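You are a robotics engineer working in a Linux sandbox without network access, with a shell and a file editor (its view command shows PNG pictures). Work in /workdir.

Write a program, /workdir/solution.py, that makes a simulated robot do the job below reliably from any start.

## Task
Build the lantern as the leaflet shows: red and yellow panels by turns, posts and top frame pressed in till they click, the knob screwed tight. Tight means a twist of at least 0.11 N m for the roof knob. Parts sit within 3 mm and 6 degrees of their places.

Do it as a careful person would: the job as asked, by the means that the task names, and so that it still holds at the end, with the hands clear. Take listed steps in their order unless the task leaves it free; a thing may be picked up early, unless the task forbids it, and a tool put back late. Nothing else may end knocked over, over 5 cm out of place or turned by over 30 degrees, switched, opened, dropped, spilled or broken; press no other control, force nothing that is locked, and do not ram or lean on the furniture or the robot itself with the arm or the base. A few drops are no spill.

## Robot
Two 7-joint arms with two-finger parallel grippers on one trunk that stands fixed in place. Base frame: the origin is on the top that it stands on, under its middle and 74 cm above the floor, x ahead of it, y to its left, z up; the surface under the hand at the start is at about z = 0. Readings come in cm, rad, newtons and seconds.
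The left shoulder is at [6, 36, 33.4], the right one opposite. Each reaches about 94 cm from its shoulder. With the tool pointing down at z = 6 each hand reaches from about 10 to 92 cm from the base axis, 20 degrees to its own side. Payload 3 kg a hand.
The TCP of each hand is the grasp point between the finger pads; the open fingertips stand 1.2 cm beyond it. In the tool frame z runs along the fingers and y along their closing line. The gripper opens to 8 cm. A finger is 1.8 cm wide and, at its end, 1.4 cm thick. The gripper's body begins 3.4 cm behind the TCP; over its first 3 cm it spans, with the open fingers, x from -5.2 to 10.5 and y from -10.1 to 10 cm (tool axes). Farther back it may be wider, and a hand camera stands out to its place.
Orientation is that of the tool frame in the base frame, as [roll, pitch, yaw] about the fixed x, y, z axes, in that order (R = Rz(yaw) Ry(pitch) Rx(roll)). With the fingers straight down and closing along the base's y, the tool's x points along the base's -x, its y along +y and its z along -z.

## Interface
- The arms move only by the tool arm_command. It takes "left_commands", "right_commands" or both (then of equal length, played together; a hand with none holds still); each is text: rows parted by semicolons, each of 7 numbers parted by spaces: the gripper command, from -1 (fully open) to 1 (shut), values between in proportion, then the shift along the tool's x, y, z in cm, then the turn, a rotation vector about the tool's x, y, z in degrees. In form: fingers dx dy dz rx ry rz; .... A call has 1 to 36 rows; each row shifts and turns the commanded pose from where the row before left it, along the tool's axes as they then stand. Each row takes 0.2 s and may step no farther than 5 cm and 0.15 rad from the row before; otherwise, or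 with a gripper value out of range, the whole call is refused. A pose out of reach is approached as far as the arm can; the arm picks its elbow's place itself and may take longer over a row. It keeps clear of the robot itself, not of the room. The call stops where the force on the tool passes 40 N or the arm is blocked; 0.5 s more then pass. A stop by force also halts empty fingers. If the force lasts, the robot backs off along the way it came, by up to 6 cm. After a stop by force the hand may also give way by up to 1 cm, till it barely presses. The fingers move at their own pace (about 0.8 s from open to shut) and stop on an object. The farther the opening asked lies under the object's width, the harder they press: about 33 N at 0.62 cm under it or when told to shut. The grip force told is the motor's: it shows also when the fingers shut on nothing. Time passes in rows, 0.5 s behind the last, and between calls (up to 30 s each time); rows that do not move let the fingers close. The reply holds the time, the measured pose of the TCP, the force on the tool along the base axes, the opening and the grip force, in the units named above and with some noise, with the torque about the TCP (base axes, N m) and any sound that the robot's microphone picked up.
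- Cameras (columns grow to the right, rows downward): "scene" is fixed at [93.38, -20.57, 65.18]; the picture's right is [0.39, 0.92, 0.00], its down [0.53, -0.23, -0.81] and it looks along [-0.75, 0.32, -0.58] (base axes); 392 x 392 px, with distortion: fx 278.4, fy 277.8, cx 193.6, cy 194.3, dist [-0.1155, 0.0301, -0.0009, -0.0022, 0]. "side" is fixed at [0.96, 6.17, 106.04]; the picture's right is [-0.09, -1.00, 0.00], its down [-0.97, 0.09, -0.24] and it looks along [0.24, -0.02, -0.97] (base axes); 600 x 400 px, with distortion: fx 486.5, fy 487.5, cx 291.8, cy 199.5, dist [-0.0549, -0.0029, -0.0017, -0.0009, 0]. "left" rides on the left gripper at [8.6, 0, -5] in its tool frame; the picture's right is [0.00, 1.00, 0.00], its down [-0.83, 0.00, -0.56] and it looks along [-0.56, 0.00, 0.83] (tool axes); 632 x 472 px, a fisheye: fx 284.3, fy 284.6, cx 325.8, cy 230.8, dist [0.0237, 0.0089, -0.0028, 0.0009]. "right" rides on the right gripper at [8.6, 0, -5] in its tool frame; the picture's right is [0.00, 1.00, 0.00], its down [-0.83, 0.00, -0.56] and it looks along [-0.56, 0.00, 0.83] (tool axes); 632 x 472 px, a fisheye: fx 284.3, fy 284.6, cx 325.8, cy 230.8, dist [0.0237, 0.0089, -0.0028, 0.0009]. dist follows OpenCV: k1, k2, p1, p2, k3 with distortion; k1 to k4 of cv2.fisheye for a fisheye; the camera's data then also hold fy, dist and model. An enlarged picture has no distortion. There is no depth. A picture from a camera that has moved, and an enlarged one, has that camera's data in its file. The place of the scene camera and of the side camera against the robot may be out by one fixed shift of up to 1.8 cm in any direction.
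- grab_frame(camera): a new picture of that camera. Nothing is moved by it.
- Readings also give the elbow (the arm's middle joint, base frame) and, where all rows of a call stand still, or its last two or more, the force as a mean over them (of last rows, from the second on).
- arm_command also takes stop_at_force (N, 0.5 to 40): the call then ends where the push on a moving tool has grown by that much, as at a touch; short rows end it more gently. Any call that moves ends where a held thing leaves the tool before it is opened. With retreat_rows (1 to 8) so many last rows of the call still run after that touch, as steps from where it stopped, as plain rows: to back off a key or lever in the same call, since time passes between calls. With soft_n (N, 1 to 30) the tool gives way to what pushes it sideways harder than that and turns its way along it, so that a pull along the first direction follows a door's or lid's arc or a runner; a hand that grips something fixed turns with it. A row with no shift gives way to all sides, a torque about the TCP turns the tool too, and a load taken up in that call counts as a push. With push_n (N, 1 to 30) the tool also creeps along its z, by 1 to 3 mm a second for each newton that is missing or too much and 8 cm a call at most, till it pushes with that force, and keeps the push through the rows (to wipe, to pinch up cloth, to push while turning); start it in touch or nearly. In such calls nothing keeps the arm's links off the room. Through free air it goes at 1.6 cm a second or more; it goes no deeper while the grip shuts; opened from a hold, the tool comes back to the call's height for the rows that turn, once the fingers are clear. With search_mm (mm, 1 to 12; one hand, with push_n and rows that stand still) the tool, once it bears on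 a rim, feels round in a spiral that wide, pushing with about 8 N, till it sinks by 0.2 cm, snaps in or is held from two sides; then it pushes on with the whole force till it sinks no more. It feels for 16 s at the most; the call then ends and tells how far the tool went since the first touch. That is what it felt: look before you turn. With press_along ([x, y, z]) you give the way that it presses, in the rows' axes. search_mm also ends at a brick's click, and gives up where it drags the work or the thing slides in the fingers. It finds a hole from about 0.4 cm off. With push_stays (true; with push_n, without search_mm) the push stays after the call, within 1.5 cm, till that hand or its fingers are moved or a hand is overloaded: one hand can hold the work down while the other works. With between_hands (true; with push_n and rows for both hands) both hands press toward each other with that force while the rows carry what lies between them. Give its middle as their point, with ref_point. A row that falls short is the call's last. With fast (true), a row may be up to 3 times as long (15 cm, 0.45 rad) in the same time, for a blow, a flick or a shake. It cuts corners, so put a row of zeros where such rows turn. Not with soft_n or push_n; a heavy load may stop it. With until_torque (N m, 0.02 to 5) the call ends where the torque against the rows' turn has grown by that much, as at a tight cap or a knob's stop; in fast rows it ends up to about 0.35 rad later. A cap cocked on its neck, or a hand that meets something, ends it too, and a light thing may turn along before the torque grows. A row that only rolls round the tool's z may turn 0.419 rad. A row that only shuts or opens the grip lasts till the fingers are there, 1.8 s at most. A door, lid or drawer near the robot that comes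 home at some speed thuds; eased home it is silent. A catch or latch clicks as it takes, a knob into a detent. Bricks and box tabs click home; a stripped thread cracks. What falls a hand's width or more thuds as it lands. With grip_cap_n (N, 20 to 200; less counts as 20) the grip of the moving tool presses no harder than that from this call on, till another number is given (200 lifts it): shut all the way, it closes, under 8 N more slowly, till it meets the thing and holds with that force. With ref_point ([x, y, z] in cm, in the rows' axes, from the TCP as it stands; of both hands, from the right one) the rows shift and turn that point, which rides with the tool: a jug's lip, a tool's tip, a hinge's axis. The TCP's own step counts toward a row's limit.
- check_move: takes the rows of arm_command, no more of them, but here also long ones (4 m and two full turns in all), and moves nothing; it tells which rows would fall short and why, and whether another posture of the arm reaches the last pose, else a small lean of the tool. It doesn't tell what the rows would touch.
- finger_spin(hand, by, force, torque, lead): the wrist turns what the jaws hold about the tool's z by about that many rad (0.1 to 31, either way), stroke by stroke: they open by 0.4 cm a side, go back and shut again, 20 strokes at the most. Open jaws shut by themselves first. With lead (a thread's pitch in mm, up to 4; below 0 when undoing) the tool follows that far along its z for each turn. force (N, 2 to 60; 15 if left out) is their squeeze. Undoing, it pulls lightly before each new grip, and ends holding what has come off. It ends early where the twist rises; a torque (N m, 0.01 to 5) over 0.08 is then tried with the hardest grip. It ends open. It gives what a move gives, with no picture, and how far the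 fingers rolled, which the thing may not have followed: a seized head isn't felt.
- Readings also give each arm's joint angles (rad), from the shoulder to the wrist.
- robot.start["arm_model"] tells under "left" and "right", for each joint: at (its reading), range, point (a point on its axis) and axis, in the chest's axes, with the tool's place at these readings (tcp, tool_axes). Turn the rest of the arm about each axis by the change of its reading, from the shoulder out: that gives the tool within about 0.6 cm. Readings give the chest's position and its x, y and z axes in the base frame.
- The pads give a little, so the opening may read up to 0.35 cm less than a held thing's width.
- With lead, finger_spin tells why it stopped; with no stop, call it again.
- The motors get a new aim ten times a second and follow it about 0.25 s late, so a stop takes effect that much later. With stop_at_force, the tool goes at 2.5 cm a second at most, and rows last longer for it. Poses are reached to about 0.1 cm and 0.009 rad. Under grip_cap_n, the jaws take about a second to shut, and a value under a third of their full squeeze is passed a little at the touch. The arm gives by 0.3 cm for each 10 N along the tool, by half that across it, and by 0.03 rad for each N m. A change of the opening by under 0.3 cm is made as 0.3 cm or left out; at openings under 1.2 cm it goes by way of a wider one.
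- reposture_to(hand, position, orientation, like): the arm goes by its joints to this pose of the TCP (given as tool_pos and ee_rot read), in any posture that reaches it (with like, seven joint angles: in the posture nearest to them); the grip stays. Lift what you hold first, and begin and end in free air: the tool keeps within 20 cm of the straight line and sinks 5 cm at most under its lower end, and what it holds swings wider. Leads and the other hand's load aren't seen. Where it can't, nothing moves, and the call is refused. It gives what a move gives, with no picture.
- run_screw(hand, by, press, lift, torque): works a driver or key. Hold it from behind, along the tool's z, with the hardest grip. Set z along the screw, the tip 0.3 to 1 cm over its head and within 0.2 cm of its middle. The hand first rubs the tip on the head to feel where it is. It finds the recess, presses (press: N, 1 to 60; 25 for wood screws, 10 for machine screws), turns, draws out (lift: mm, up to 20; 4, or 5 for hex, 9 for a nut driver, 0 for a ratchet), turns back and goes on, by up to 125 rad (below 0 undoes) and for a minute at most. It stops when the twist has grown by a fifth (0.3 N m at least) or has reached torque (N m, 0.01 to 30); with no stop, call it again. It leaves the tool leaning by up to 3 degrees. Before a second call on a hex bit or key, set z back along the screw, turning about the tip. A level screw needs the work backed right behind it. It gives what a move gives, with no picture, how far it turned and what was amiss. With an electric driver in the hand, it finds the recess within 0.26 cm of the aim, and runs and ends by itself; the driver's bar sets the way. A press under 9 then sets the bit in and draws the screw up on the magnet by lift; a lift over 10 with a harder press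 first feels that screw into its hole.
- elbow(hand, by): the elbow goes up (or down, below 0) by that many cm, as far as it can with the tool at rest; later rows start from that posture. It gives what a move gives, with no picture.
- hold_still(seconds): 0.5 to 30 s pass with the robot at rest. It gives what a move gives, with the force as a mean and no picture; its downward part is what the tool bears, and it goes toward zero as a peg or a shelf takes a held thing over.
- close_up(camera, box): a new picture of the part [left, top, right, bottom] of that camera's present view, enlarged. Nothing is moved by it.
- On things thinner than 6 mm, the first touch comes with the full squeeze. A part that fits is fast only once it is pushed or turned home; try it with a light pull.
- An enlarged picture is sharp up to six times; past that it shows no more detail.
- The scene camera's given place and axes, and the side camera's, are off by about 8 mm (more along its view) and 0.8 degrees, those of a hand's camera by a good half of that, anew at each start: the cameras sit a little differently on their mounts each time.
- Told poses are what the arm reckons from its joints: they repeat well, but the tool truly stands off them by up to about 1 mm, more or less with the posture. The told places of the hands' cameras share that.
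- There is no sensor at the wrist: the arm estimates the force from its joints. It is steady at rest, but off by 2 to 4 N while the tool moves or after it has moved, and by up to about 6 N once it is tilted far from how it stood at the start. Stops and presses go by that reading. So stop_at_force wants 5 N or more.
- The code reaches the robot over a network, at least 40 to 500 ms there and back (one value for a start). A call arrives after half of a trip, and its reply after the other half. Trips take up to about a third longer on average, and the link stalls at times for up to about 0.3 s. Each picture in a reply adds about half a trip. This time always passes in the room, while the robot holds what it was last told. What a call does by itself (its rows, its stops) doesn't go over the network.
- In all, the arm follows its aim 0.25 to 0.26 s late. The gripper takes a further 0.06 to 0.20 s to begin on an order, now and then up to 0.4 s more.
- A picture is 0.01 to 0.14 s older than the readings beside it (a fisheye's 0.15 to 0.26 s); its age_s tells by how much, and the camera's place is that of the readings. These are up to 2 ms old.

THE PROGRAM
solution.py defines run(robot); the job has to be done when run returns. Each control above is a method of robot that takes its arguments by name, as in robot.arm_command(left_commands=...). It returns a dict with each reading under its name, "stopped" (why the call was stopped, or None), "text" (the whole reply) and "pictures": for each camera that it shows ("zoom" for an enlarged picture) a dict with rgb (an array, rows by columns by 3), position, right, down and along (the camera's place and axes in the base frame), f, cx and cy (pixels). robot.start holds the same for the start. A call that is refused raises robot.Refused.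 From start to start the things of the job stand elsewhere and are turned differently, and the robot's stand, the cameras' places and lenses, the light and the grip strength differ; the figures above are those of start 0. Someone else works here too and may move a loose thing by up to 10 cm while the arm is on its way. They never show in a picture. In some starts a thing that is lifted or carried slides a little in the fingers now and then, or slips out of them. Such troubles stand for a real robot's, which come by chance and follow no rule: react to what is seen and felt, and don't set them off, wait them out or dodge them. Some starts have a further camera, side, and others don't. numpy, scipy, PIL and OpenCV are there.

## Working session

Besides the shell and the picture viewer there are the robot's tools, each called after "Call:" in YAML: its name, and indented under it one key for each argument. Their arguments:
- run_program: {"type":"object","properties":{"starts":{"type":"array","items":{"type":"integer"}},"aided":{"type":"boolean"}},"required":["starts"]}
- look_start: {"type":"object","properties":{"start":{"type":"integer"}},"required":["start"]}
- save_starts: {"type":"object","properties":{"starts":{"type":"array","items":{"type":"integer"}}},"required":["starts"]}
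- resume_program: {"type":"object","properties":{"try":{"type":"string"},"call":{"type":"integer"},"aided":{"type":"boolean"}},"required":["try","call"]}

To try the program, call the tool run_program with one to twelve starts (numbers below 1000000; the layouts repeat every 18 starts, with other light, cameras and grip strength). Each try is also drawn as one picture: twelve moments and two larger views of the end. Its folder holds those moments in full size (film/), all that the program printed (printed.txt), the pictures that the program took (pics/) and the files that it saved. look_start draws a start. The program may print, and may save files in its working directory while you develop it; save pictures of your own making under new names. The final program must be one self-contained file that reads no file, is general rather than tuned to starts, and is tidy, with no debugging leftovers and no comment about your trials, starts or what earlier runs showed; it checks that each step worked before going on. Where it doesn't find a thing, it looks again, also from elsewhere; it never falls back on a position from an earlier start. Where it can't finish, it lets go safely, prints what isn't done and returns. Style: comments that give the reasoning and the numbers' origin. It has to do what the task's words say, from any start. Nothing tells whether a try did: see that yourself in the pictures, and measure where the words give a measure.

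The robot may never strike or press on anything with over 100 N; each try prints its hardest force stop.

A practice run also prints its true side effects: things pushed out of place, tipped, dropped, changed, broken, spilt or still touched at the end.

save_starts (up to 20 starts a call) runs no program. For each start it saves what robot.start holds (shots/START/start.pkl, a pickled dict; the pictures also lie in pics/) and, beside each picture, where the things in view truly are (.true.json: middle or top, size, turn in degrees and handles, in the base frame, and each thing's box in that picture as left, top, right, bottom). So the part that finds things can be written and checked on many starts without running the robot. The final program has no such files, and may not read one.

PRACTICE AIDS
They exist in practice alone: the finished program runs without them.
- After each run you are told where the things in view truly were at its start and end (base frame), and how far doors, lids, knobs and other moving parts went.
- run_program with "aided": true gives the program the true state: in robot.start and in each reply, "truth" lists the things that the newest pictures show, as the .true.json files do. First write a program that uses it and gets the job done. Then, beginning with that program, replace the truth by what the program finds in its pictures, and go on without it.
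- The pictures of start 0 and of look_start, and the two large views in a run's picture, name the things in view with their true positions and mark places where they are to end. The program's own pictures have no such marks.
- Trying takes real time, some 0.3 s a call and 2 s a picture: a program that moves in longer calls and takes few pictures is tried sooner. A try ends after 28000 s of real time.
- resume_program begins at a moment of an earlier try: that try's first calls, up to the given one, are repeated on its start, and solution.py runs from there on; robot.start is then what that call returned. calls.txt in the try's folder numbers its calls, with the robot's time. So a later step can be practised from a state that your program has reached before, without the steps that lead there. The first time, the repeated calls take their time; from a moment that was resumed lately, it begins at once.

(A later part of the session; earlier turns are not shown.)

View /workdir/view/sides0.png

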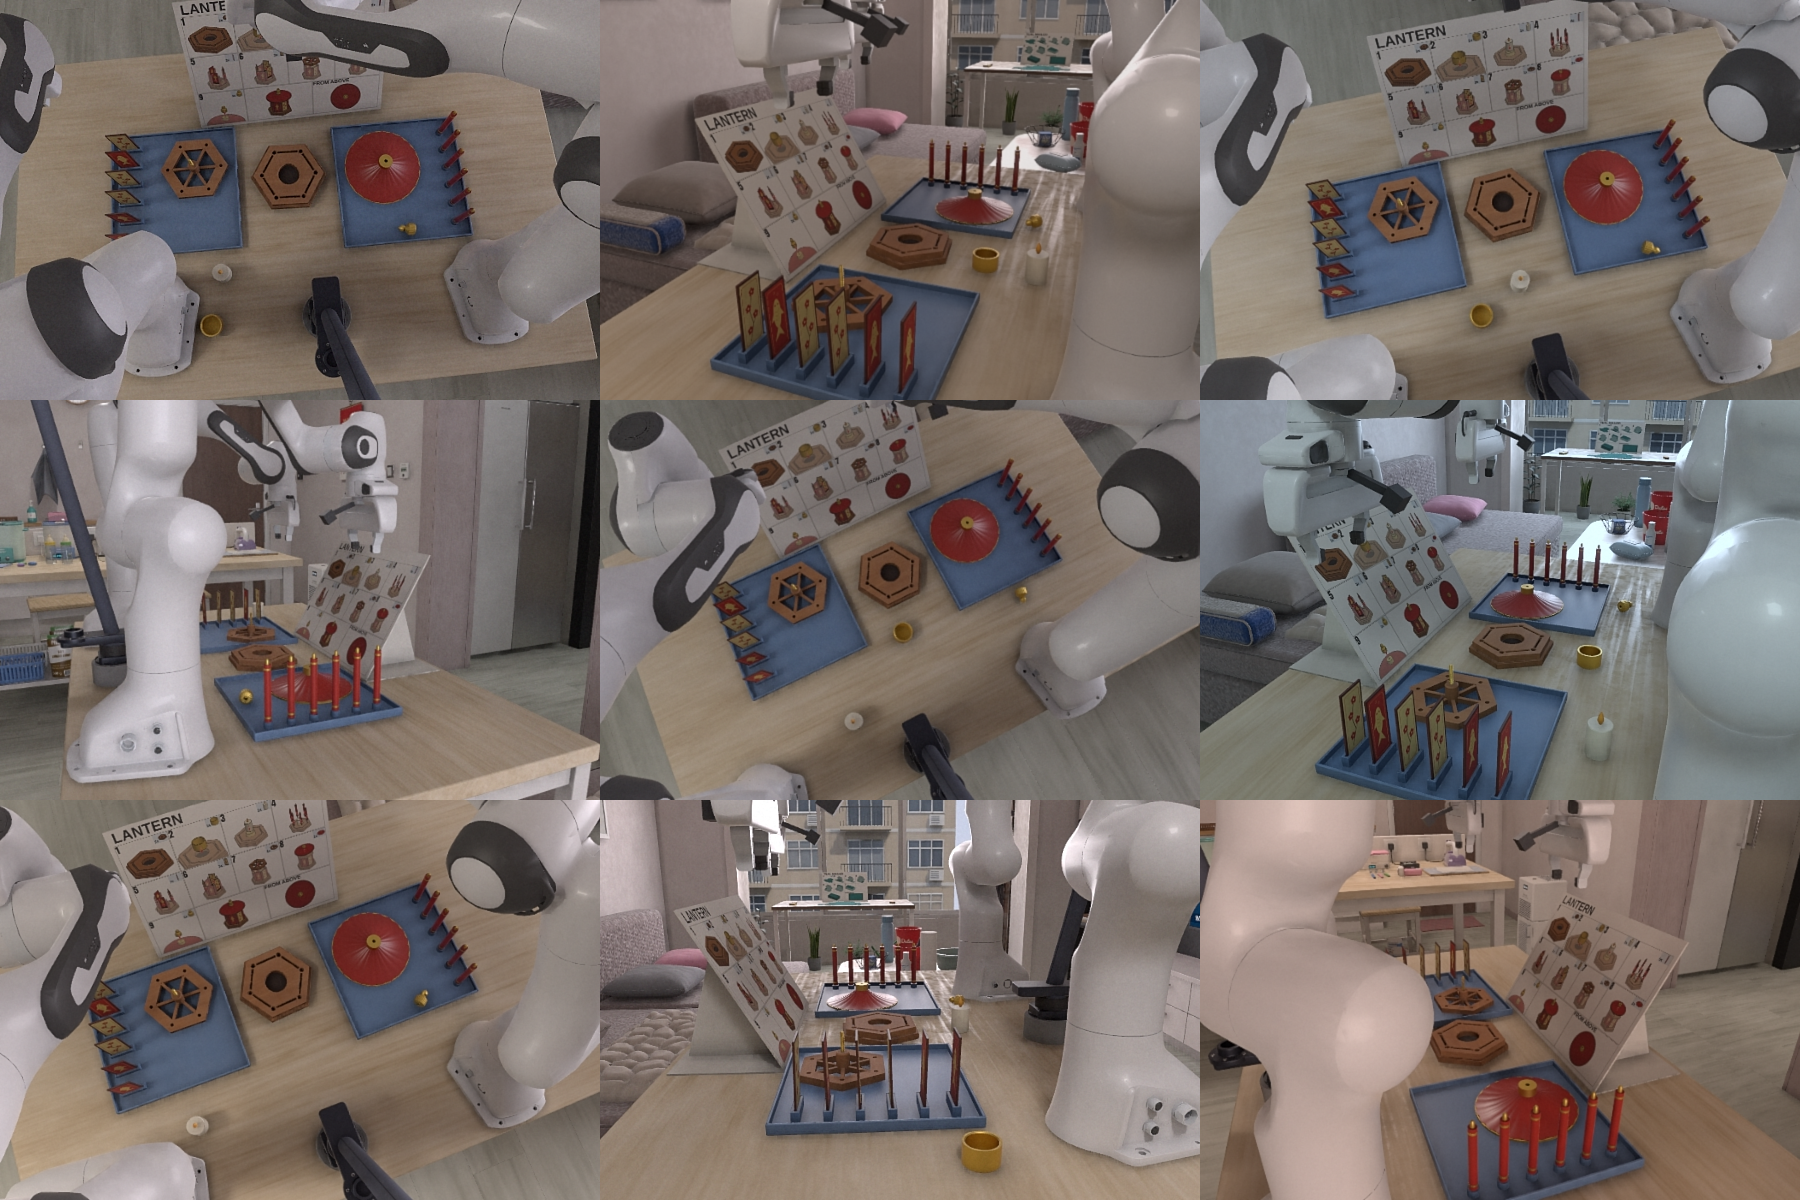

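View /workdir/view/sides1.png

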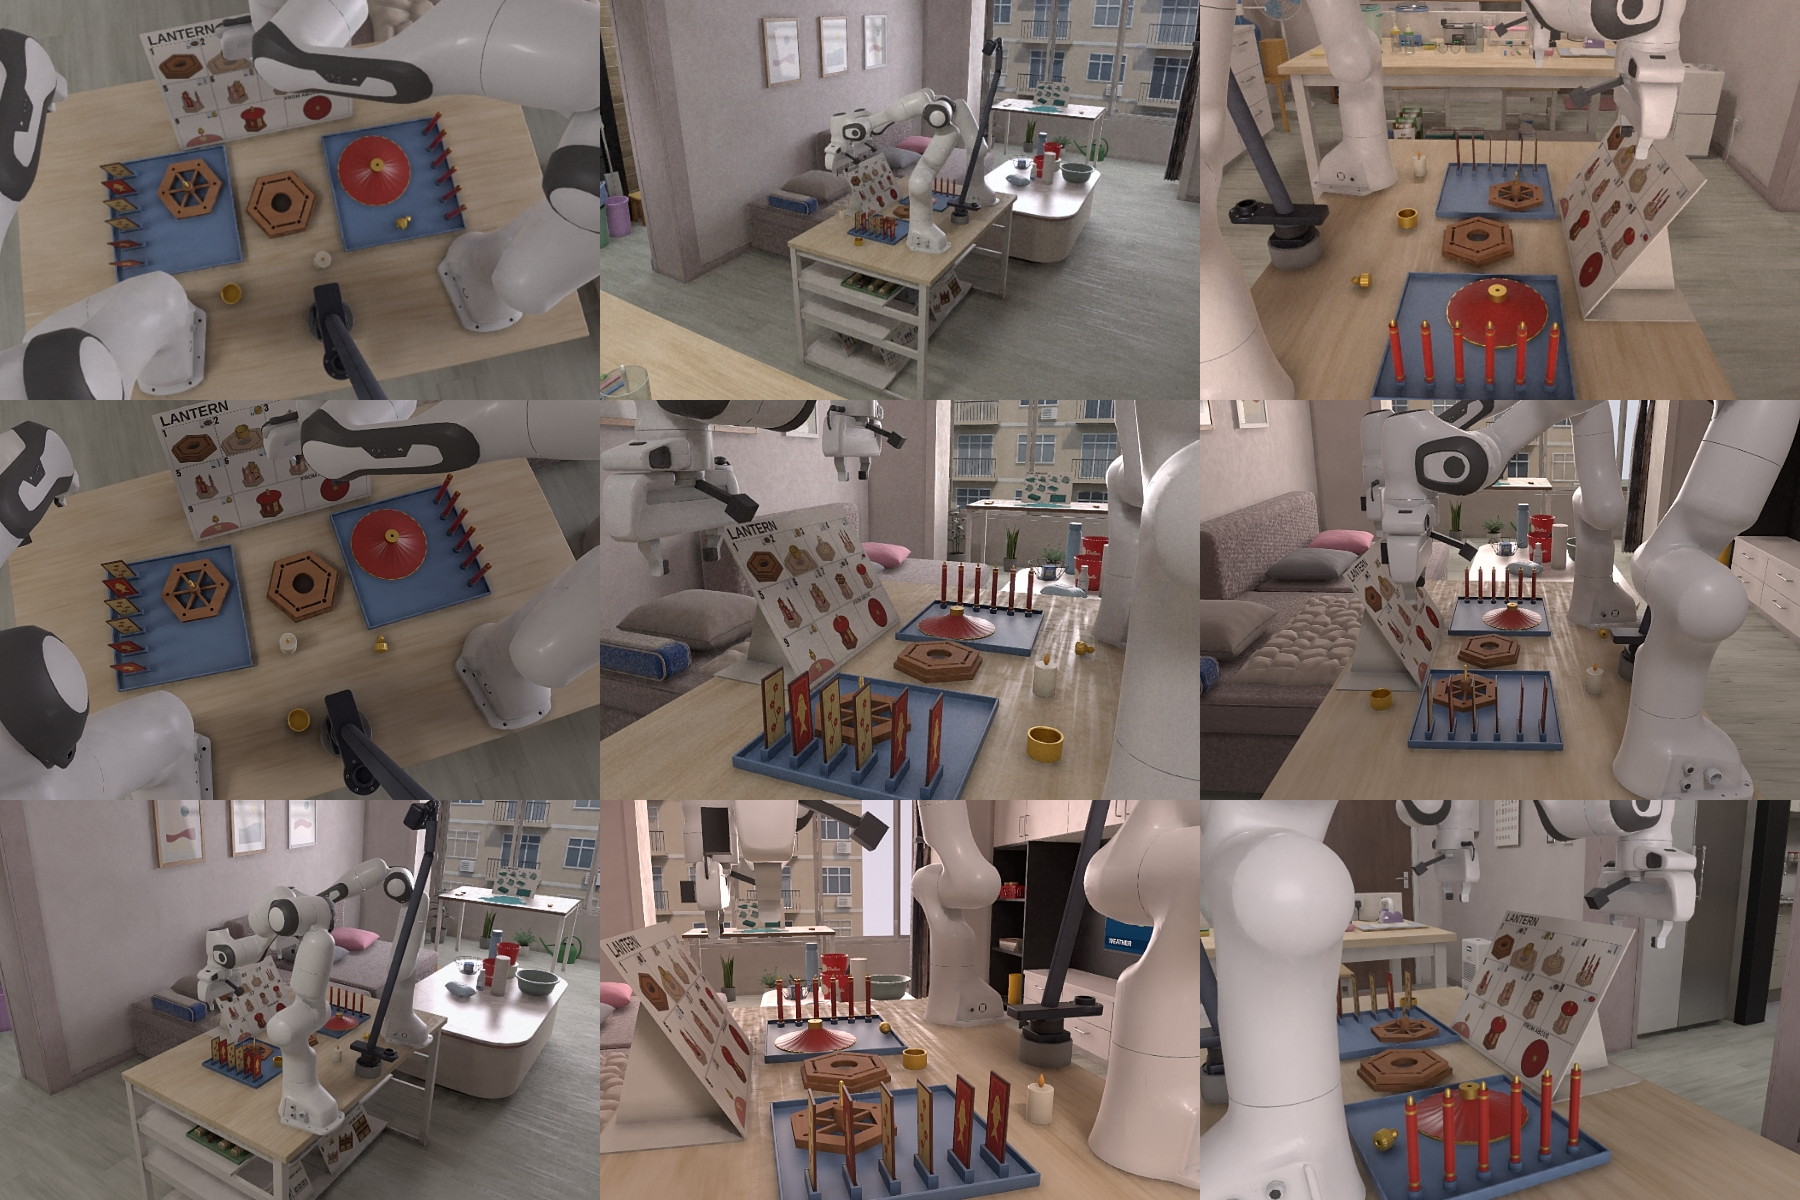

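```bash
cd /workdir; cat > solution.py <<'E'
import numpy as np, time
from scipy.spatial.transform import Rotation as Rot
from PIL import Image
def run(robot):
    print([a for a in dir(robot) if not a.startswith('_')])
    S=[robot.start]
    def pose(h):
        return np.array(S[0][h+'_tool_pos'],float), Rot.from_euler('xyz',S[0][h+'_ee_rot']).as_matrix()
    def go(h,p,R,g=-1):
        p0,R0=pose(h)
        rv=Rot.from_matrix(R0.T@R).as_rotvec()
        n=int(max(1,np.ceil(np.linalg.norm(p-p0)/4.5),np.ceil(np.linalg.norm(rv)/0.14)))
        rows=[]
        for k in range(n):
            Rk=R0@Rot.from_rotvec(rv*k/n).as_matrix()
            d=Rk.T@(np.array(p)-p0)/n
            rows.append(' '.join('%.4f'%v for v in [g,*d,*np.degrees(rv/n)]))
        t=time.time()
        S[0]=robot.arm_command(**{h+'_commands':';'.join(rows)})
        print('move',h,p,'->',S[0][h+'_tool_pos'],S[0][h+'_ee_rot'],S[0]['stopped'],list(S[0]['pictures']),time.time()-t, S[0]['clock'])
    def down(yaw=0,pitch=0):
        return Rot.from_euler('z',yaw,degrees=True).as_matrix()@Rot.from_euler('y',pitch,degrees=True).as_matrix()@np.diag([-1.,1,-1])
    def shot(h,name,box=None):
        t=time.time()
        r=robot.grab_frame(camera=h) if box is None else robot.close_up(camera=h,box=box)
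        for k,p in r['pictures'].items():
            Image.fromarray(p['rgb']).save(name+'.png')
            print(name,k,{a:(b if a!='rgb' else b.shape) for a,b in p.items()},time.time()-t)
        return r
    go('right',np.array([36,3,33.]),down(0,-10))
    print(S[0]['text']); print(S[0].keys())
    r=shot('right','leaf'); print(r['text'])
    r=shot('right','leafz',[140,40,520,320]); print(r['text']); print(r.keys())
    for i,(x,y) in enumerate([(150,60),(330,60),(150,180),(330,180)]):
        shot('right','leaf%d'%i,[x,y,x+190,y+140])
    go('right',np.array([31,5,16.]),down(0,0))
    shot('right','base')
    shot('right','basez',[226,40,426,240])
    go('right',np.array([31,-16,22.]),down(0,0))
    shot('right','roof')
    go('right',np.array([18,-20,22.]),down(0,0))
    shot('right','knob')
    go('right',np.array([26,-30.6,20.]),down(0,0))
    shot('right','posts')
    go('left',np.array([30,40,22.]),down(0,0))
    shot('left','panels')
    go('left',np.array([32,25,20.]),down(0,0))
    shot('left','frame')
    shot('left','framez',[226,40,426,240])
E
```

```text
(no output)
```

Call:
run_program:
  starts: [0]
  aided: true

```text
start 0: the program ran to its end; ended at 19 s after 21 calls; force stops 0; side effects: none; picture: runs/002_start0/film.png
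truly, at the start (base frame, cm): lantern base middle [31.3, 5.1, 1.2], turned -92.0 degrees; candle holder middle [0.1, 24.0, 1.4], turned 71.0 degrees; battery candle middle [10.7, 21.0, 3.5], turned 17.0 degrees; fish panel middle [19.4, 40.5, 6.1], turned -90.0 degrees; blossom panel middle [28.0, 40.5, 6.1], turned -90.0 degrees; fish panel middle [23.6, 40.5, 6.1], turned -90.0 degrees; blossom panel middle [32.2, 40.5, 6.1], turned -90.0 degrees; fish panel middle [36.4, 40.5, 6.1], turned -90.0 degrees; blossom panel middle [40.4, 40.5, 6.1], turned -90.0 degrees; lantern roof middle [31.5, -16.3, 2.9], turned -90.0 degrees; lantern post middle [17.6, -30.6, 6.7], turned -90.0 degrees; lantern post middle [21.8, -30.6, 6.7], turned -90.0 degrees; lantern post middle [26.0, -30.6, 6.7], turned -90.0 degrees; lantern post middle [30.2, -30.6, 6.7], turned -90.0 degrees; lantern post middle [34.4, -30.6, 6.7], turned -90.0 degrees; lantern post middle [38.6, -30.5, 6.7], turned -90.0 degrees
truly, at the end (base frame, cm): lantern base middle [31.3, 5.1, 1.2], turned -92.0 degrees; candle holder middle [0.1, 24.0, 1.4], turned 71.0 degrees; battery candle middle [10.7, 21.0, 3.5], turned 17.0 degrees; fish panel middle [19.4, 40.5, 6.1], turned -90.0 degrees; blossom panel middle [28.0, 40.5, 6.1], turned -90.0 degrees; fish panel middle [23.6, 40.5, 6.1], turned -90.0 degrees; blossom panel middle [32.2, 40.5, 6.1], turned -90.0 degrees; fish panel middle [36.4, 40.5, 6.1], turned -90.0 degrees; blossom panel middle [40.4, 40.5, 6.1], turned -90.0 degrees; lantern roof middle [31.5, -16.3, 2.9], turned -90.0 degrees; lantern post middle [17.6, -30.6, 6.7], turned -90.0 degrees; lantern post middle [21.8, -30.6, 6.7], turned -90.0 degrees; lantern post middle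 [26.0, -30.6, 6.7], turned -90.0 degrees; lantern post middle [30.2, -30.6, 6.7], turned -90.0 degrees; lantern post middle [34.4, -30.6, 6.7], turned -90.0 degrees; lantern post middle [38.6, -30.5, 6.7], turned -90.0 degrees
0047, 1.    , 0.0025]), 'down': array([ 0.8261, -0.0053,  0.5634]), 'along': array([ 5.634e-01, -7.000e-04, -8.261e-01]), 'f': 284.3, 'cx': 325.8, 'cy': 230.8, 'fy': 284.6, 'dist': array([ 0.0237,  0.0089, -0.0028,  0.0009]), 'model': 'fisheye', 'age_s': 0.187, 'rgb': (472, 632, 3)} 1.2464118003845215
move right [ 18. -20.  22.] -> [21.79, -18.79, 22.07] [-3.138, -0.002, 3.136] None [] 1.5934484004974365 11.3
knob right {'position': array([ 13.23, -18.79,  27.31]), 'right': array([ 0.0047,  1.    , -0.0032]), 'down': array([ 0.8299, -0.0021,  0.5579]), 'along': array([ 0.5579, -0.0053, -0.8299]), 'f': 284.3, 'cx': 325.8, 'cy': 230.8, 'fy': 284.6, 'dist': array([ 0.0237,  0.0089, -0.0028,  0.0009]), 'model': 'fisheye', 'age_s': 0.173, 'rgb': (472, 632, 3)} 1.4829304218292236
move right [ 26.  -30.6  20. ] -> [21.95, -19.06, 22.09] [-3.129, -0.009, 3.136] None [] 0.679593563079834 12.6
posts right {'position': array([ 13.41, -19.02,  27.34]), 'right': array([ 0.0045,  0.9999, -0.011 ]), 'down': array([0.8323, 0.0024, 0.5544]), 'along': array([ 0.5543, -0.0116, -0.8322]), 'f': 284.3, 'cx': 325.8, 'cy': 230.8, 'fy': 284.6, 'dist': array([ 0.0237,  0.0089, -0.0028,  0.0009]), 'model': 'fisheye', 'age_s': 0.2, 'rgb': (472, 632, 3)} 1.2024924755096436
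move left [30. 40. 22.] -> [29.98, 40.06, 22.0] [3.14, 0.0, -3.14] None [] 2.361088514328003 16.7
panels left {'position': array([21.39, 40.12, 26.98]), 'right': array([-1.8e-03,  1.0e+00,  4.0e-04]), 'down': array([0.8275, 0.0012, 0.5615]), 'along': array([ 0.5615,  0.0013, -0.8275]), 'f': 284.3, 'cx': 325.8, 'cy': 230.8, 'fy': 284.6, 'dist': array([ 0.0237,  0.0089, -0.0028,  0.0009]), 'model': 'fisheye', 'age_s': 0.218, 'rgb': (472, 632, 3)} 1.4658966064453125
move left [32. 25. 20.] -> [30.1, 39.56, 21.9] [-3.141, 0.002, -3.141] None [] 0.8460731506347656 18.1
frame left {'position': array([21.54, 39.63, 26.9 ]), 'right': array([-1.e-03,  1.e+00, -4.e-04]), 'down': array([0.8272, 0.0011, 0.5619]), 'along': array([ 5.619e-01,  2.000e-04, -8.272e-01]), 'f': 284.3, 'cx': 325.8, 'cy': 230.8, 'fy': 284.6, 'dist': array([ 0.0237,  0.0089, -0.0028,  0.0009]), 'model': 'fisheye', 'age_s': 0.218, 'rgb': (472, 632, 3)} 1.2641069889068604
framez zoom {'position': array([21.53, 39.64, 26.9 ]), 'right': array([-1.e-03,  1.e+00, -6.e-04]), 'down': array([0.8273, 0.0012, 0.5617]), 'along': array([ 5.617e-01,  1.000e-04, -8.273e-01]), 'f': 736.7, 'cx': 315.2, 'cy': 604.6, 'age_s': 0.221, 'rgb': (632, 632, 3)} 1.524751901626587
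```

```bash
cd /workdir/runs/002_start0; ls . pics film; cut -c1-420 printed.txt | head -90; cat calls.txt | cut -c1-200
```

```text
.:
base.png
basez.png
calls.txt
film
film.png
frame.png
framez.png
knob.png
leaf.png
leaf0.png
leaf1.png
leaf2.png
leaf3.png
leafz.png
panels.png
pics
posts.png
printed.txt
roof.png
solution.py

film:
00_0s.png
01_0s.png
02_6s.png
03_6s.png
04_6s.png
05_11s.png
06_11s.png
07_17s.png
08_17s.png
09_17s.png
10_19s.png
11_19s.png

pics:
000_left.json
000_left.png
000_right.json
000_right.png
000_scene.json
000_scene.png
000_side.json
000_side.png
002_right.json
002_right.png
003_zoom.json
003_zoom.png
004_zoom.json
004_zoom.png
005_zoom.json
005_zoom.png
006_zoom.json
006_zoom.png
007_zoom.json
007_zoom.png
010_right.json
010_right.png
011_zoom.json
011_zoom.png
013_right.json
013_right.png
016_right.json
016_right.png
018_right.json
018_right.png
021_left.json
021_left.png
023_left.json
023_left.png
024_zoom.json
024_zoom.png
['Refused', 'start']
move right [36.  3. 33.] -> [35.99, 2.9, 32.94] [-3.141, 0.176, -3.138] None [] 0.837888240814209 1.2
clock: 1.2
left_tool_pos: [39.99, 51.31, 30.3]
left_ee_rot: [-3.141, 0.0, -3.141]
left_contact_force: [0.3, 0.0, 0.1]
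left_wrist_torque: [0.04, 0.05, 0.01]
left_gripper_width: 7.99
left_grasp_force: 0.1
left_joint angles: [-0.476, -0.51, 0.052, 2.656, 0.03, 0.995, -0.449]
left_elbow: [-1.1, 31.8, 65.0]
right_tool_pos: [35.99, 2.9, 32.94]
right_ee_rot: [-3.141, 0.176, -3.138]
right_contact_force: [0.9, 0.6, 0.0]
right_wrist_torque: [0.13, 0.18, 0.1]
right_gripper_width: 7.99
right_grasp_force: 0.0
right_joint angles: [0.744, -0.218, 0.204, 2.347, -0.124, 0.908, 1.012]
right_elbow: [5.61, -34.1, 66.01]
right joints allow a turn about the tool's z of: [1.047, -4.712]
chest position: [-0.0, 0.01, 33.41]
chest axes: [[1.0, 0.0, 0.0], [0.0, 1.0, 0.0], [0.0, 0.0, 1.0]]
dict_keys(['stopped', 'text', 'clock', 'left_tool_pos', 'left_ee_rot', 'left_contact_force', 'left_wrist_torque', 'left_gripper_width', 'left_grasp_force', 'left_joint angles', 'left_elbow', 'right_tool_pos', 'right_ee_rot', 'right_contact_force', 'right_wrist_torque', 'right_gripper_width', 'right_grasp_force', 'right_joint angles', 'right_elbow', "right joints allow a turn about the tool's z of", 'chest position', 
leaf right {'position': array([26.69,  2.82, 36.58]), 'right': array([-3.7e-03,  1.0e+00,  2.0e-04]), 'down': array([0.7183, 0.0025, 0.6958]), 'along': array([ 0.6958,  0.0028, -0.7183]), 'f': 284.3, 'cx': 325.8, 'cy': 230.8, 'fy': 284.6, 'dist': array([ 0.0237,  0.0089, -0.0028,  0.0009]), 'model': 'fisheye', 'age_s': 0.178, 'rgb': (472, 632, 3)} 1.4042649269104004
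taken
leafz zoom {'position': array([26.67,  2.82, 36.56]), 'right': array([-3.4e-03,  1.0e+00,  8.0e-04]), 'down': array([0.7168, 0.0019, 0.6973]), 'along': array([ 0.6973,  0.0029, -0.7168]), 'f': 338.5, 'cx': 306.1, 'cy': 411.2, 'age_s': 0.177, 'rgb': (632, 632, 3)} 1.588047742843628
1.19 times; it has an f, cx and cy of its own
dict_keys(['stopped', 'text', '1.19 times; it has an f, cx and cy of its own', 'truth', 'pictures'])
leaf0 zoom {'position': array([26.68,  2.83, 36.56]), 'right': array([-3.4e-03,  1.0e+00,  7.0e-04]), 'down': array([0.7171, 0.0019, 0.697 ]), 'along': array([ 0.697 ,  0.0029, -0.7171]), 'f': 731.8, 'cx': 590.6, 'cy': 642.3, 'age_s': 0.196, 'rgb': (632, 632, 3)} 1.5059983730316162
leaf1 zoom {'position': array([26.68,  2.83, 36.56]), 'right': array([-3.5e-03,  1.0e+00,  6.0e-04]), 'down': array([0.7171, 0.002 , 0.697 ]), 'along': array([ 0.697 ,  0.0029, -0.7171]), 'f': 694.5, 'cx': -10.4, 'cy': 635.7, 'age_s': 0.202, 'rgb': (632, 632, 3)} 1.4629008769989014
leaf2 zoom {'position': array([26.68,  2.83, 36.56]), 'right': array([-3.4e-03,  1.0e+00,  7.0e-04]), 'down': array([0.7171, 0.002 , 0.697 ]), 'along': array([ 0.697 ,  0.0029, -0.7171]), 'f': 811.1, 'cx': 590.2, 'cy': 249.3, 'age_s': 0.188, 'rgb': (632, 632, 3)} 1.3908905982971191
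leaf3 zoom {'position': array([26.68,  2.83, 36.56]), 'right': array([-3.4e-03,  1.0e+00,  7.0e-04]), 'down': array([0.7171, 0.002 , 0.697 ]), 'along': array([ 0.697 ,  0.0029, -0.7171]), 'f': 775.1, 'cx': -11.6, 'cy': 250.1, 'age_s': 0.184, 'rgb': (632, 632, 3)} 1.3985607624053955
move right [31.  5. 16.] -> [30.92, 5.07, 16.05] [3.142, 0.002, -3.14] None [] 1.139237642288208 5.9
base right {'position': array([22.33,  4.98, 21.22]), 'right': array([-2.2e-03,  1.0e+00,  5.0e-04]), 'down': array([0.8264, 0.0016, 0.563 ]), 'along': array([ 0.563 ,  0.0016, -0.8264]), 'f': 284.3, 'cx': 325.8, 'cy': 230.8, 'fy': 284.6, 'dist': array([ 0.0237,  0.0089, -0.0028,  0.0009]), 'model': 'fisheye', 'age_s': 0.174, 'rgb': (472, 632, 3)} 1.533914566040039
basez zoom {'position': array([22.35,  4.97, 21.23]), 'right': array([-0.002,  1.   ,  0.001]), 'down': array([0.8264, 0.0011, 0.5631]), 'along': array([ 0.5631,  0.0019, -0.8264]), 'f': 736.7, 'cx': 315.2, 'cy': 604.6, 'age_s': 0.18, 'rgb': (632, 632, 3)} 1.4097850322723389
move right [ 31. -16.  22.] -> [30.93, -15.99, 22.05] [3.137, 0.003, 3.138] None [] 1.2337822914123535 8.6
roof right {'position': array([ 22.33, -16.  ,  27.18]), 'right': array([0.0047, 1.    , 0.0025]), 'down': array([ 0.8261, -0.0053,  0.5634]), 'along': array([ 5.634e-01, -7.000e-04, -8.261e-01]), 'f': 284.3, 'cx': 325.8, 'cy': 230.8, 'fy': 284.6, 'dist': array([ 0.0237,  0.0089, -0.0028,  0.0009]), 'model': 'fisheye', 'age_s': 0.187, 'rgb': (472, 632, 3)} 1.2464118003845215
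move right [ 18. -20.  22.] -> [21.79, -18.79, 22.07] [-3.138, -0.002, 3.136] None [] 1.5934484004974365 11.3
knob right {'position': array([ 13.23, -18.79,  27.31]), 'right': array([ 0.0047,  1.    , -0.0032]), 'down': array([ 0.8299, -0.0021,  0.5579]), 'along': array([ 0.5579, -0.0053, -0.8299]), 'f': 284.3, 'cx': 325.8, 'cy': 230.8, 'fy': 284.6, 'dist': array([ 0.0237,  0.0089, -0.0028,  0.0009]), 'model': 'fisheye', 'age_s': 0.173, 'rgb': (472, 632, 3)} 1.4829304218292236
move right [ 26.  -30.6  20. ] -> [21.95, -19.06, 22.09] [-3.129, -0.009, 3.136] None [] 0.679593563079834 12.6
posts right {'position': array([ 13.41, -19.02,  27.34]), 'right': array([ 0.0045,  0.9999, -0.011 ]), 'down': array([0.8323, 0.0024, 0.5544]), 'along': array([ 0.5543, -0.0116, -0.8322]), 'f': 284.3, 'cx': 325.8, 'cy': 230.8, 'fy': 284.6, 'dist': array([ 0.0237,  0.0089, -0.0028,  0.0009]), 'model': 'fisheye', 'age_s': 0.2, 'rgb': (472, 632, 3)} 1.2024924755096436
move left [30. 40. 22.] -> [29.98, 40.06, 22.0] [3.14, 0.0, -3.14] None [] 2.361088514328003 16.7
panels left {'position': array([21.39, 40.12, 26.98]), 'right': array([-1.8e-03,  1.0e+00,  4.0e-04]), 'down': array([0.8275, 0.0012, 0.5615]), 'along': array([ 0.5615,  0.0013, -0.8275]), 'f': 284.3, 'cx': 325.8, 'cy': 230.8, 'fy': 284.6, 'dist': array([ 0.0237,  0.0089, -0.0028,  0.0009]), 'model': 'fisheye', 'age_s': 0.218, 'rgb': (472, 632, 3)} 1.4658966064453125
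move left [32. 25. 20.] -> [30.1, 39.56, 21.9] [-3.141, 0.002, -3.141] None [] 0.8460731506347656 18.1
frame left {'position': array([21.54, 39.63, 26.9 ]), 'right': array([-1.e-03,  1.e+00, -4.e-04]), 'down': array([0.8272, 0.0011, 0.5619]), 'along': array([ 5.619e-01,  2.000e-04, -8.272e-01]), 'f': 284.3, 'cx': 325.8, 'cy': 230.8, 'fy': 284.6, 'dist': array([ 0.0237,  0.0089, -0.0028,  0.0009]), 'model': 'fisheye', 'age_s': 0.218, 'rgb': (472, 632, 3)} 1.2641069889068604
framez zoom {'position': array([21.53, 39.64, 26.9 ]), 'right': array([-1.e-03,  1.e+00, -6.e-04]), 'down': array([0.8273, 0.0012, 0.5617]), 'along': array([ 5.617e-01,  1.000e-04, -8.273e-01]), 'f': 736.7, 'cx': 315.2, 'cy': 604.6, 'age_s': 0.221, 'rgb': (632, 632, 3)} 1.524751901626587
1 1.2 s arm_command
2 1.4 s grab_frame
3 1.8 s close_up
4 2.4 s close_up
5 3.0 s close_up
6 3.5 s close_up
7 4.1 s close_up
8 5.9 s arm_command
9 6.0 s grab_frame
10 6.5 s close_up
11 8.6 s arm_command
12 8.7 s grab_frame
13 11.3 s arm_command
14 11.5 s grab_frame
15 12.6 s arm_command
16 12.8 s grab_frame
17 16.7 s arm_command
18 16.9 s grab_frame
19 18.1 s arm_command
20 18.2 s grab_frame
21 18.8 s close_up
```

```bash
cd /workdir/runs/002_start0; python3 -c "
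from PIL import Image
W=Image.new('RGB',(1264,1264))
for i in range(4):
    W.paste(Image.open(f'leaf{i}.png'),((i%2)*632,(i//2)*632))
W.rotate(180).save('/workdir/view/leaf.png')
W=Image.new('RGB',(1896,1104))
for i,n in enumerate(['base','roof','knob']):
    W.paste(Image.open(f'{n}.png'),(i*632,0))
for i,n in enumerate(['basez','panels','framez']):
    W.paste(Image.open(f'{n}.png'),(i*632,472))
W.save('/workdir/view/a.png')
"
```

```text
(no output)
```

View /workdir/view/leaf.png

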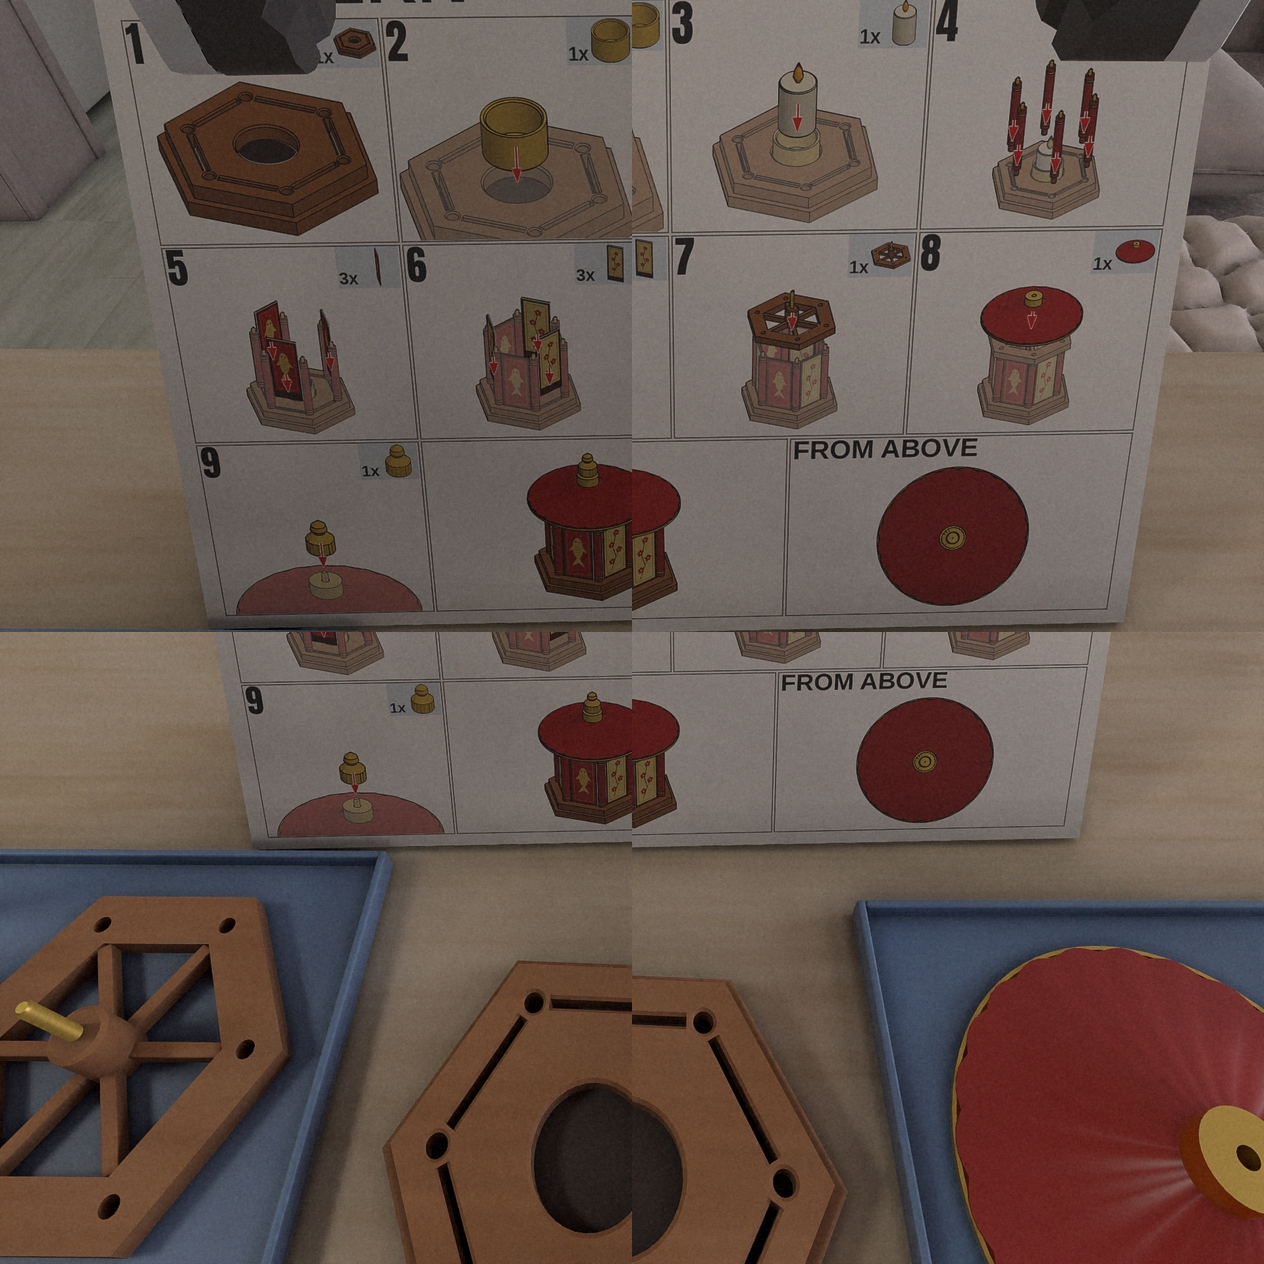

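View /workdir/view/a.png

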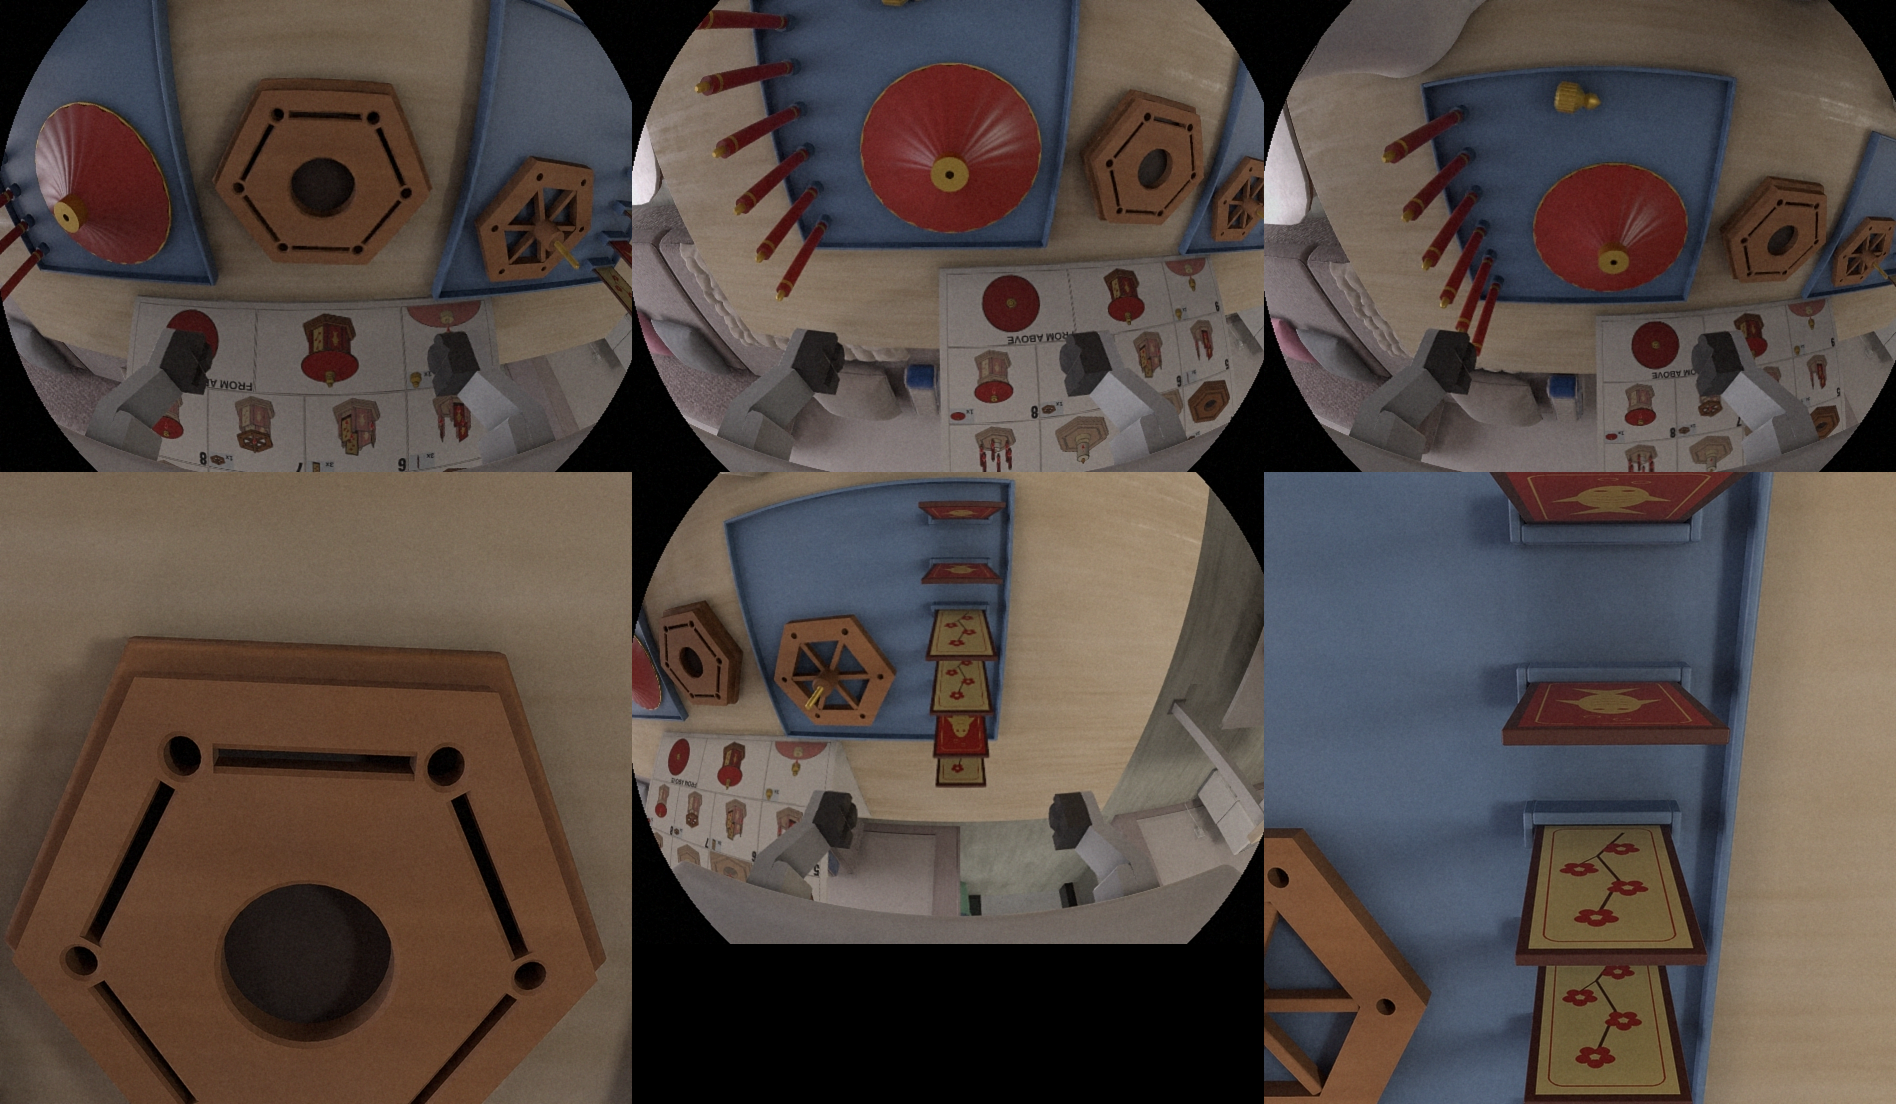

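```bash
cd /workdir; cat > dev/exlib.py <<'E'
import numpy as np, time, pickle, os
from scipy.spatial.transform import Rotation as Rot
from PIL import Image
def down(yaw=0,pitch=0,roll=0):
    return Rot.from_euler('z',yaw,degrees=True).as_matrix()@Rot.from_euler('y',pitch,degrees=True).as_matrix()@Rot.from_euler('x',roll,degrees=True).as_matrix()@np.diag([-1.,1,-1])
class X:
    def __init__(s,robot):
        s.r=robot; s.S=robot.start; s.g={'left':-1,'right':-1}
    def pose(s,h):
        return np.array(s.S[h+'_tool_pos'],float), Rot.from_euler('xyz',s.S[h+'_ee_rot']).as_matrix()
    def rows(s,h,p,R,big=False,step=4.5):
        p0,R0=s.pose(h); p=np.array(p,float)
        rv=Rot.from_matrix(R0.T@R).as_rotvec()
        n=int(max(1,np.ceil(np.linalg.norm(p-p0)/step),np.ceil(np.linalg.norm(rv)/0.14)))
        rows=[]
        for k in range(n):
            Rk=R0@Rot.from_rotvec(rv*k/n).as_matrix()
            d=Rk.T@(p-p0)/n
            rows.append(' '.join('%.4f'%v for v in [s.g[h],*d,*np.degrees(rv/n)]))
        return rows
    def extra(s,r):
        return [l for l in r['text'].split('\n') if not l.startswith(('left_','right_','chest','clock'))]
    def cmd(s,h,rows,**k):
        s.S=s.r.arm_command(**{h+'_commands':';'.join(rows)},**k)
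        S=s.S
        print('  ',h,S[h+'_tool_pos'],S[h+'_ee_rot'],'F',S[h+'_contact_force'],'w',S[h+'_gripper_width'],S[h+'_grasp_force'],S['stopped'],S['clock'],s.extra(S))
    def go(s,h,p,R,step=4.5,**k):
        print('go',h,p)
        s.cmd(h,s.rows(h,p,R,step=step),**k)
    def grip(s,h,g,**k):
        s.g[h]=g; s.cmd(h,['%f 0 0 0 0 0 0'%g],**k)
    def shot(s,h,name,box=None):
        r=s.r.grab_frame(camera=h) if box is None else s.r.close_up(camera=h,box=[int(b) for b in box])
        p=list(r['pictures'].values())[0]
        Image.fromarray(p['rgb']).save(name+'.png')
        pickle.dump(dict(pic=p,S={k:v for k,v in s.S.items() if k!='pictures'},hand=h,truth=r.get('truth')),open(name+'.pkl','wb'))
        return p
    def zoom(s,h,name,P,half):
        p,R=s.pose(h)
        c=p+R@np.array([8.6,0,-5]); A=np.array([[0,1,0],[-.827,0,-.562],[-.562,0,.827]])@R.T
        v=A@(np.array(P)-c); th=np.arctan2(np.hypot(v[0],v[1]),v[2]); r=th*(1+.0237*th**2+.0089*th**4)*284.3
        u=np.array([325.8,230.8])+r*v[:2]/np.hypot(v[0],v[1])
        return s.shot(h,name,[max(0,u[0]-half),max(0,u[1]-half),min(632,u[0]+half),min(472,u[1]+half)])
E
cat dev/exlib.py > solution.py; cat >> solution.py <<'E'
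def run(robot):
    x=X(robot)
    print(os.getcwd(), os.path.exists('/workdir/dev/exlib.py'))
    x.go('right',[31,5,20],down(0))
    for i in range(3): x.cmd('right',['-1 0 0 0 0 0 0'])
    for i in range(4): x.cmd('right',['-1 0.05 0 0 0 0 0'])
    x.S=robot.hold_still(seconds=1); print(x.S['right_tool_pos'],x.S['right_ee_rot'],x.extra(x.S))
    for p,R in [([18,-20,22],down(0)),([18,-20,22],down(120)),([3,-3,2],down(120)),([0,0,15],down(120)),([31,20,30],down(0)),([40,45,30],down(60))]:
        t=time.time()
        r=robot.check_move(right_commands=';'.join(x.rows('right',p,R)))
        print(p,r,time.time()-t)
    B=[31.3,5.1,2.4]
    for i,(yaw,z,d) in enumerate([(0,12,0),(60,12,0),(120,12,0),(180,14,-3),(-45,12,0)]):
        if yaw<0: x.go('right',[31,5,14],down(60))
        a=np.radians(yaw)
        x.go('right',[31.3-d*np.cos(a)*-1,5.1+d*np.sin(a),z],down(yaw))
        x.S=robot.hold_still(seconds=.5); print(x.S['right_tool_pos'],x.S['right_ee_rot'])
        x.shot('right','b%d'%i)
        x.zoom('right','bz%d'%i,B,110)
    print(x.S.get('truth'))
    x.grip('right',1)
    x.shot('right','shut')
    x.shot('right','shutz',[260,280,390,410])
E
```

```text
(no output)
```

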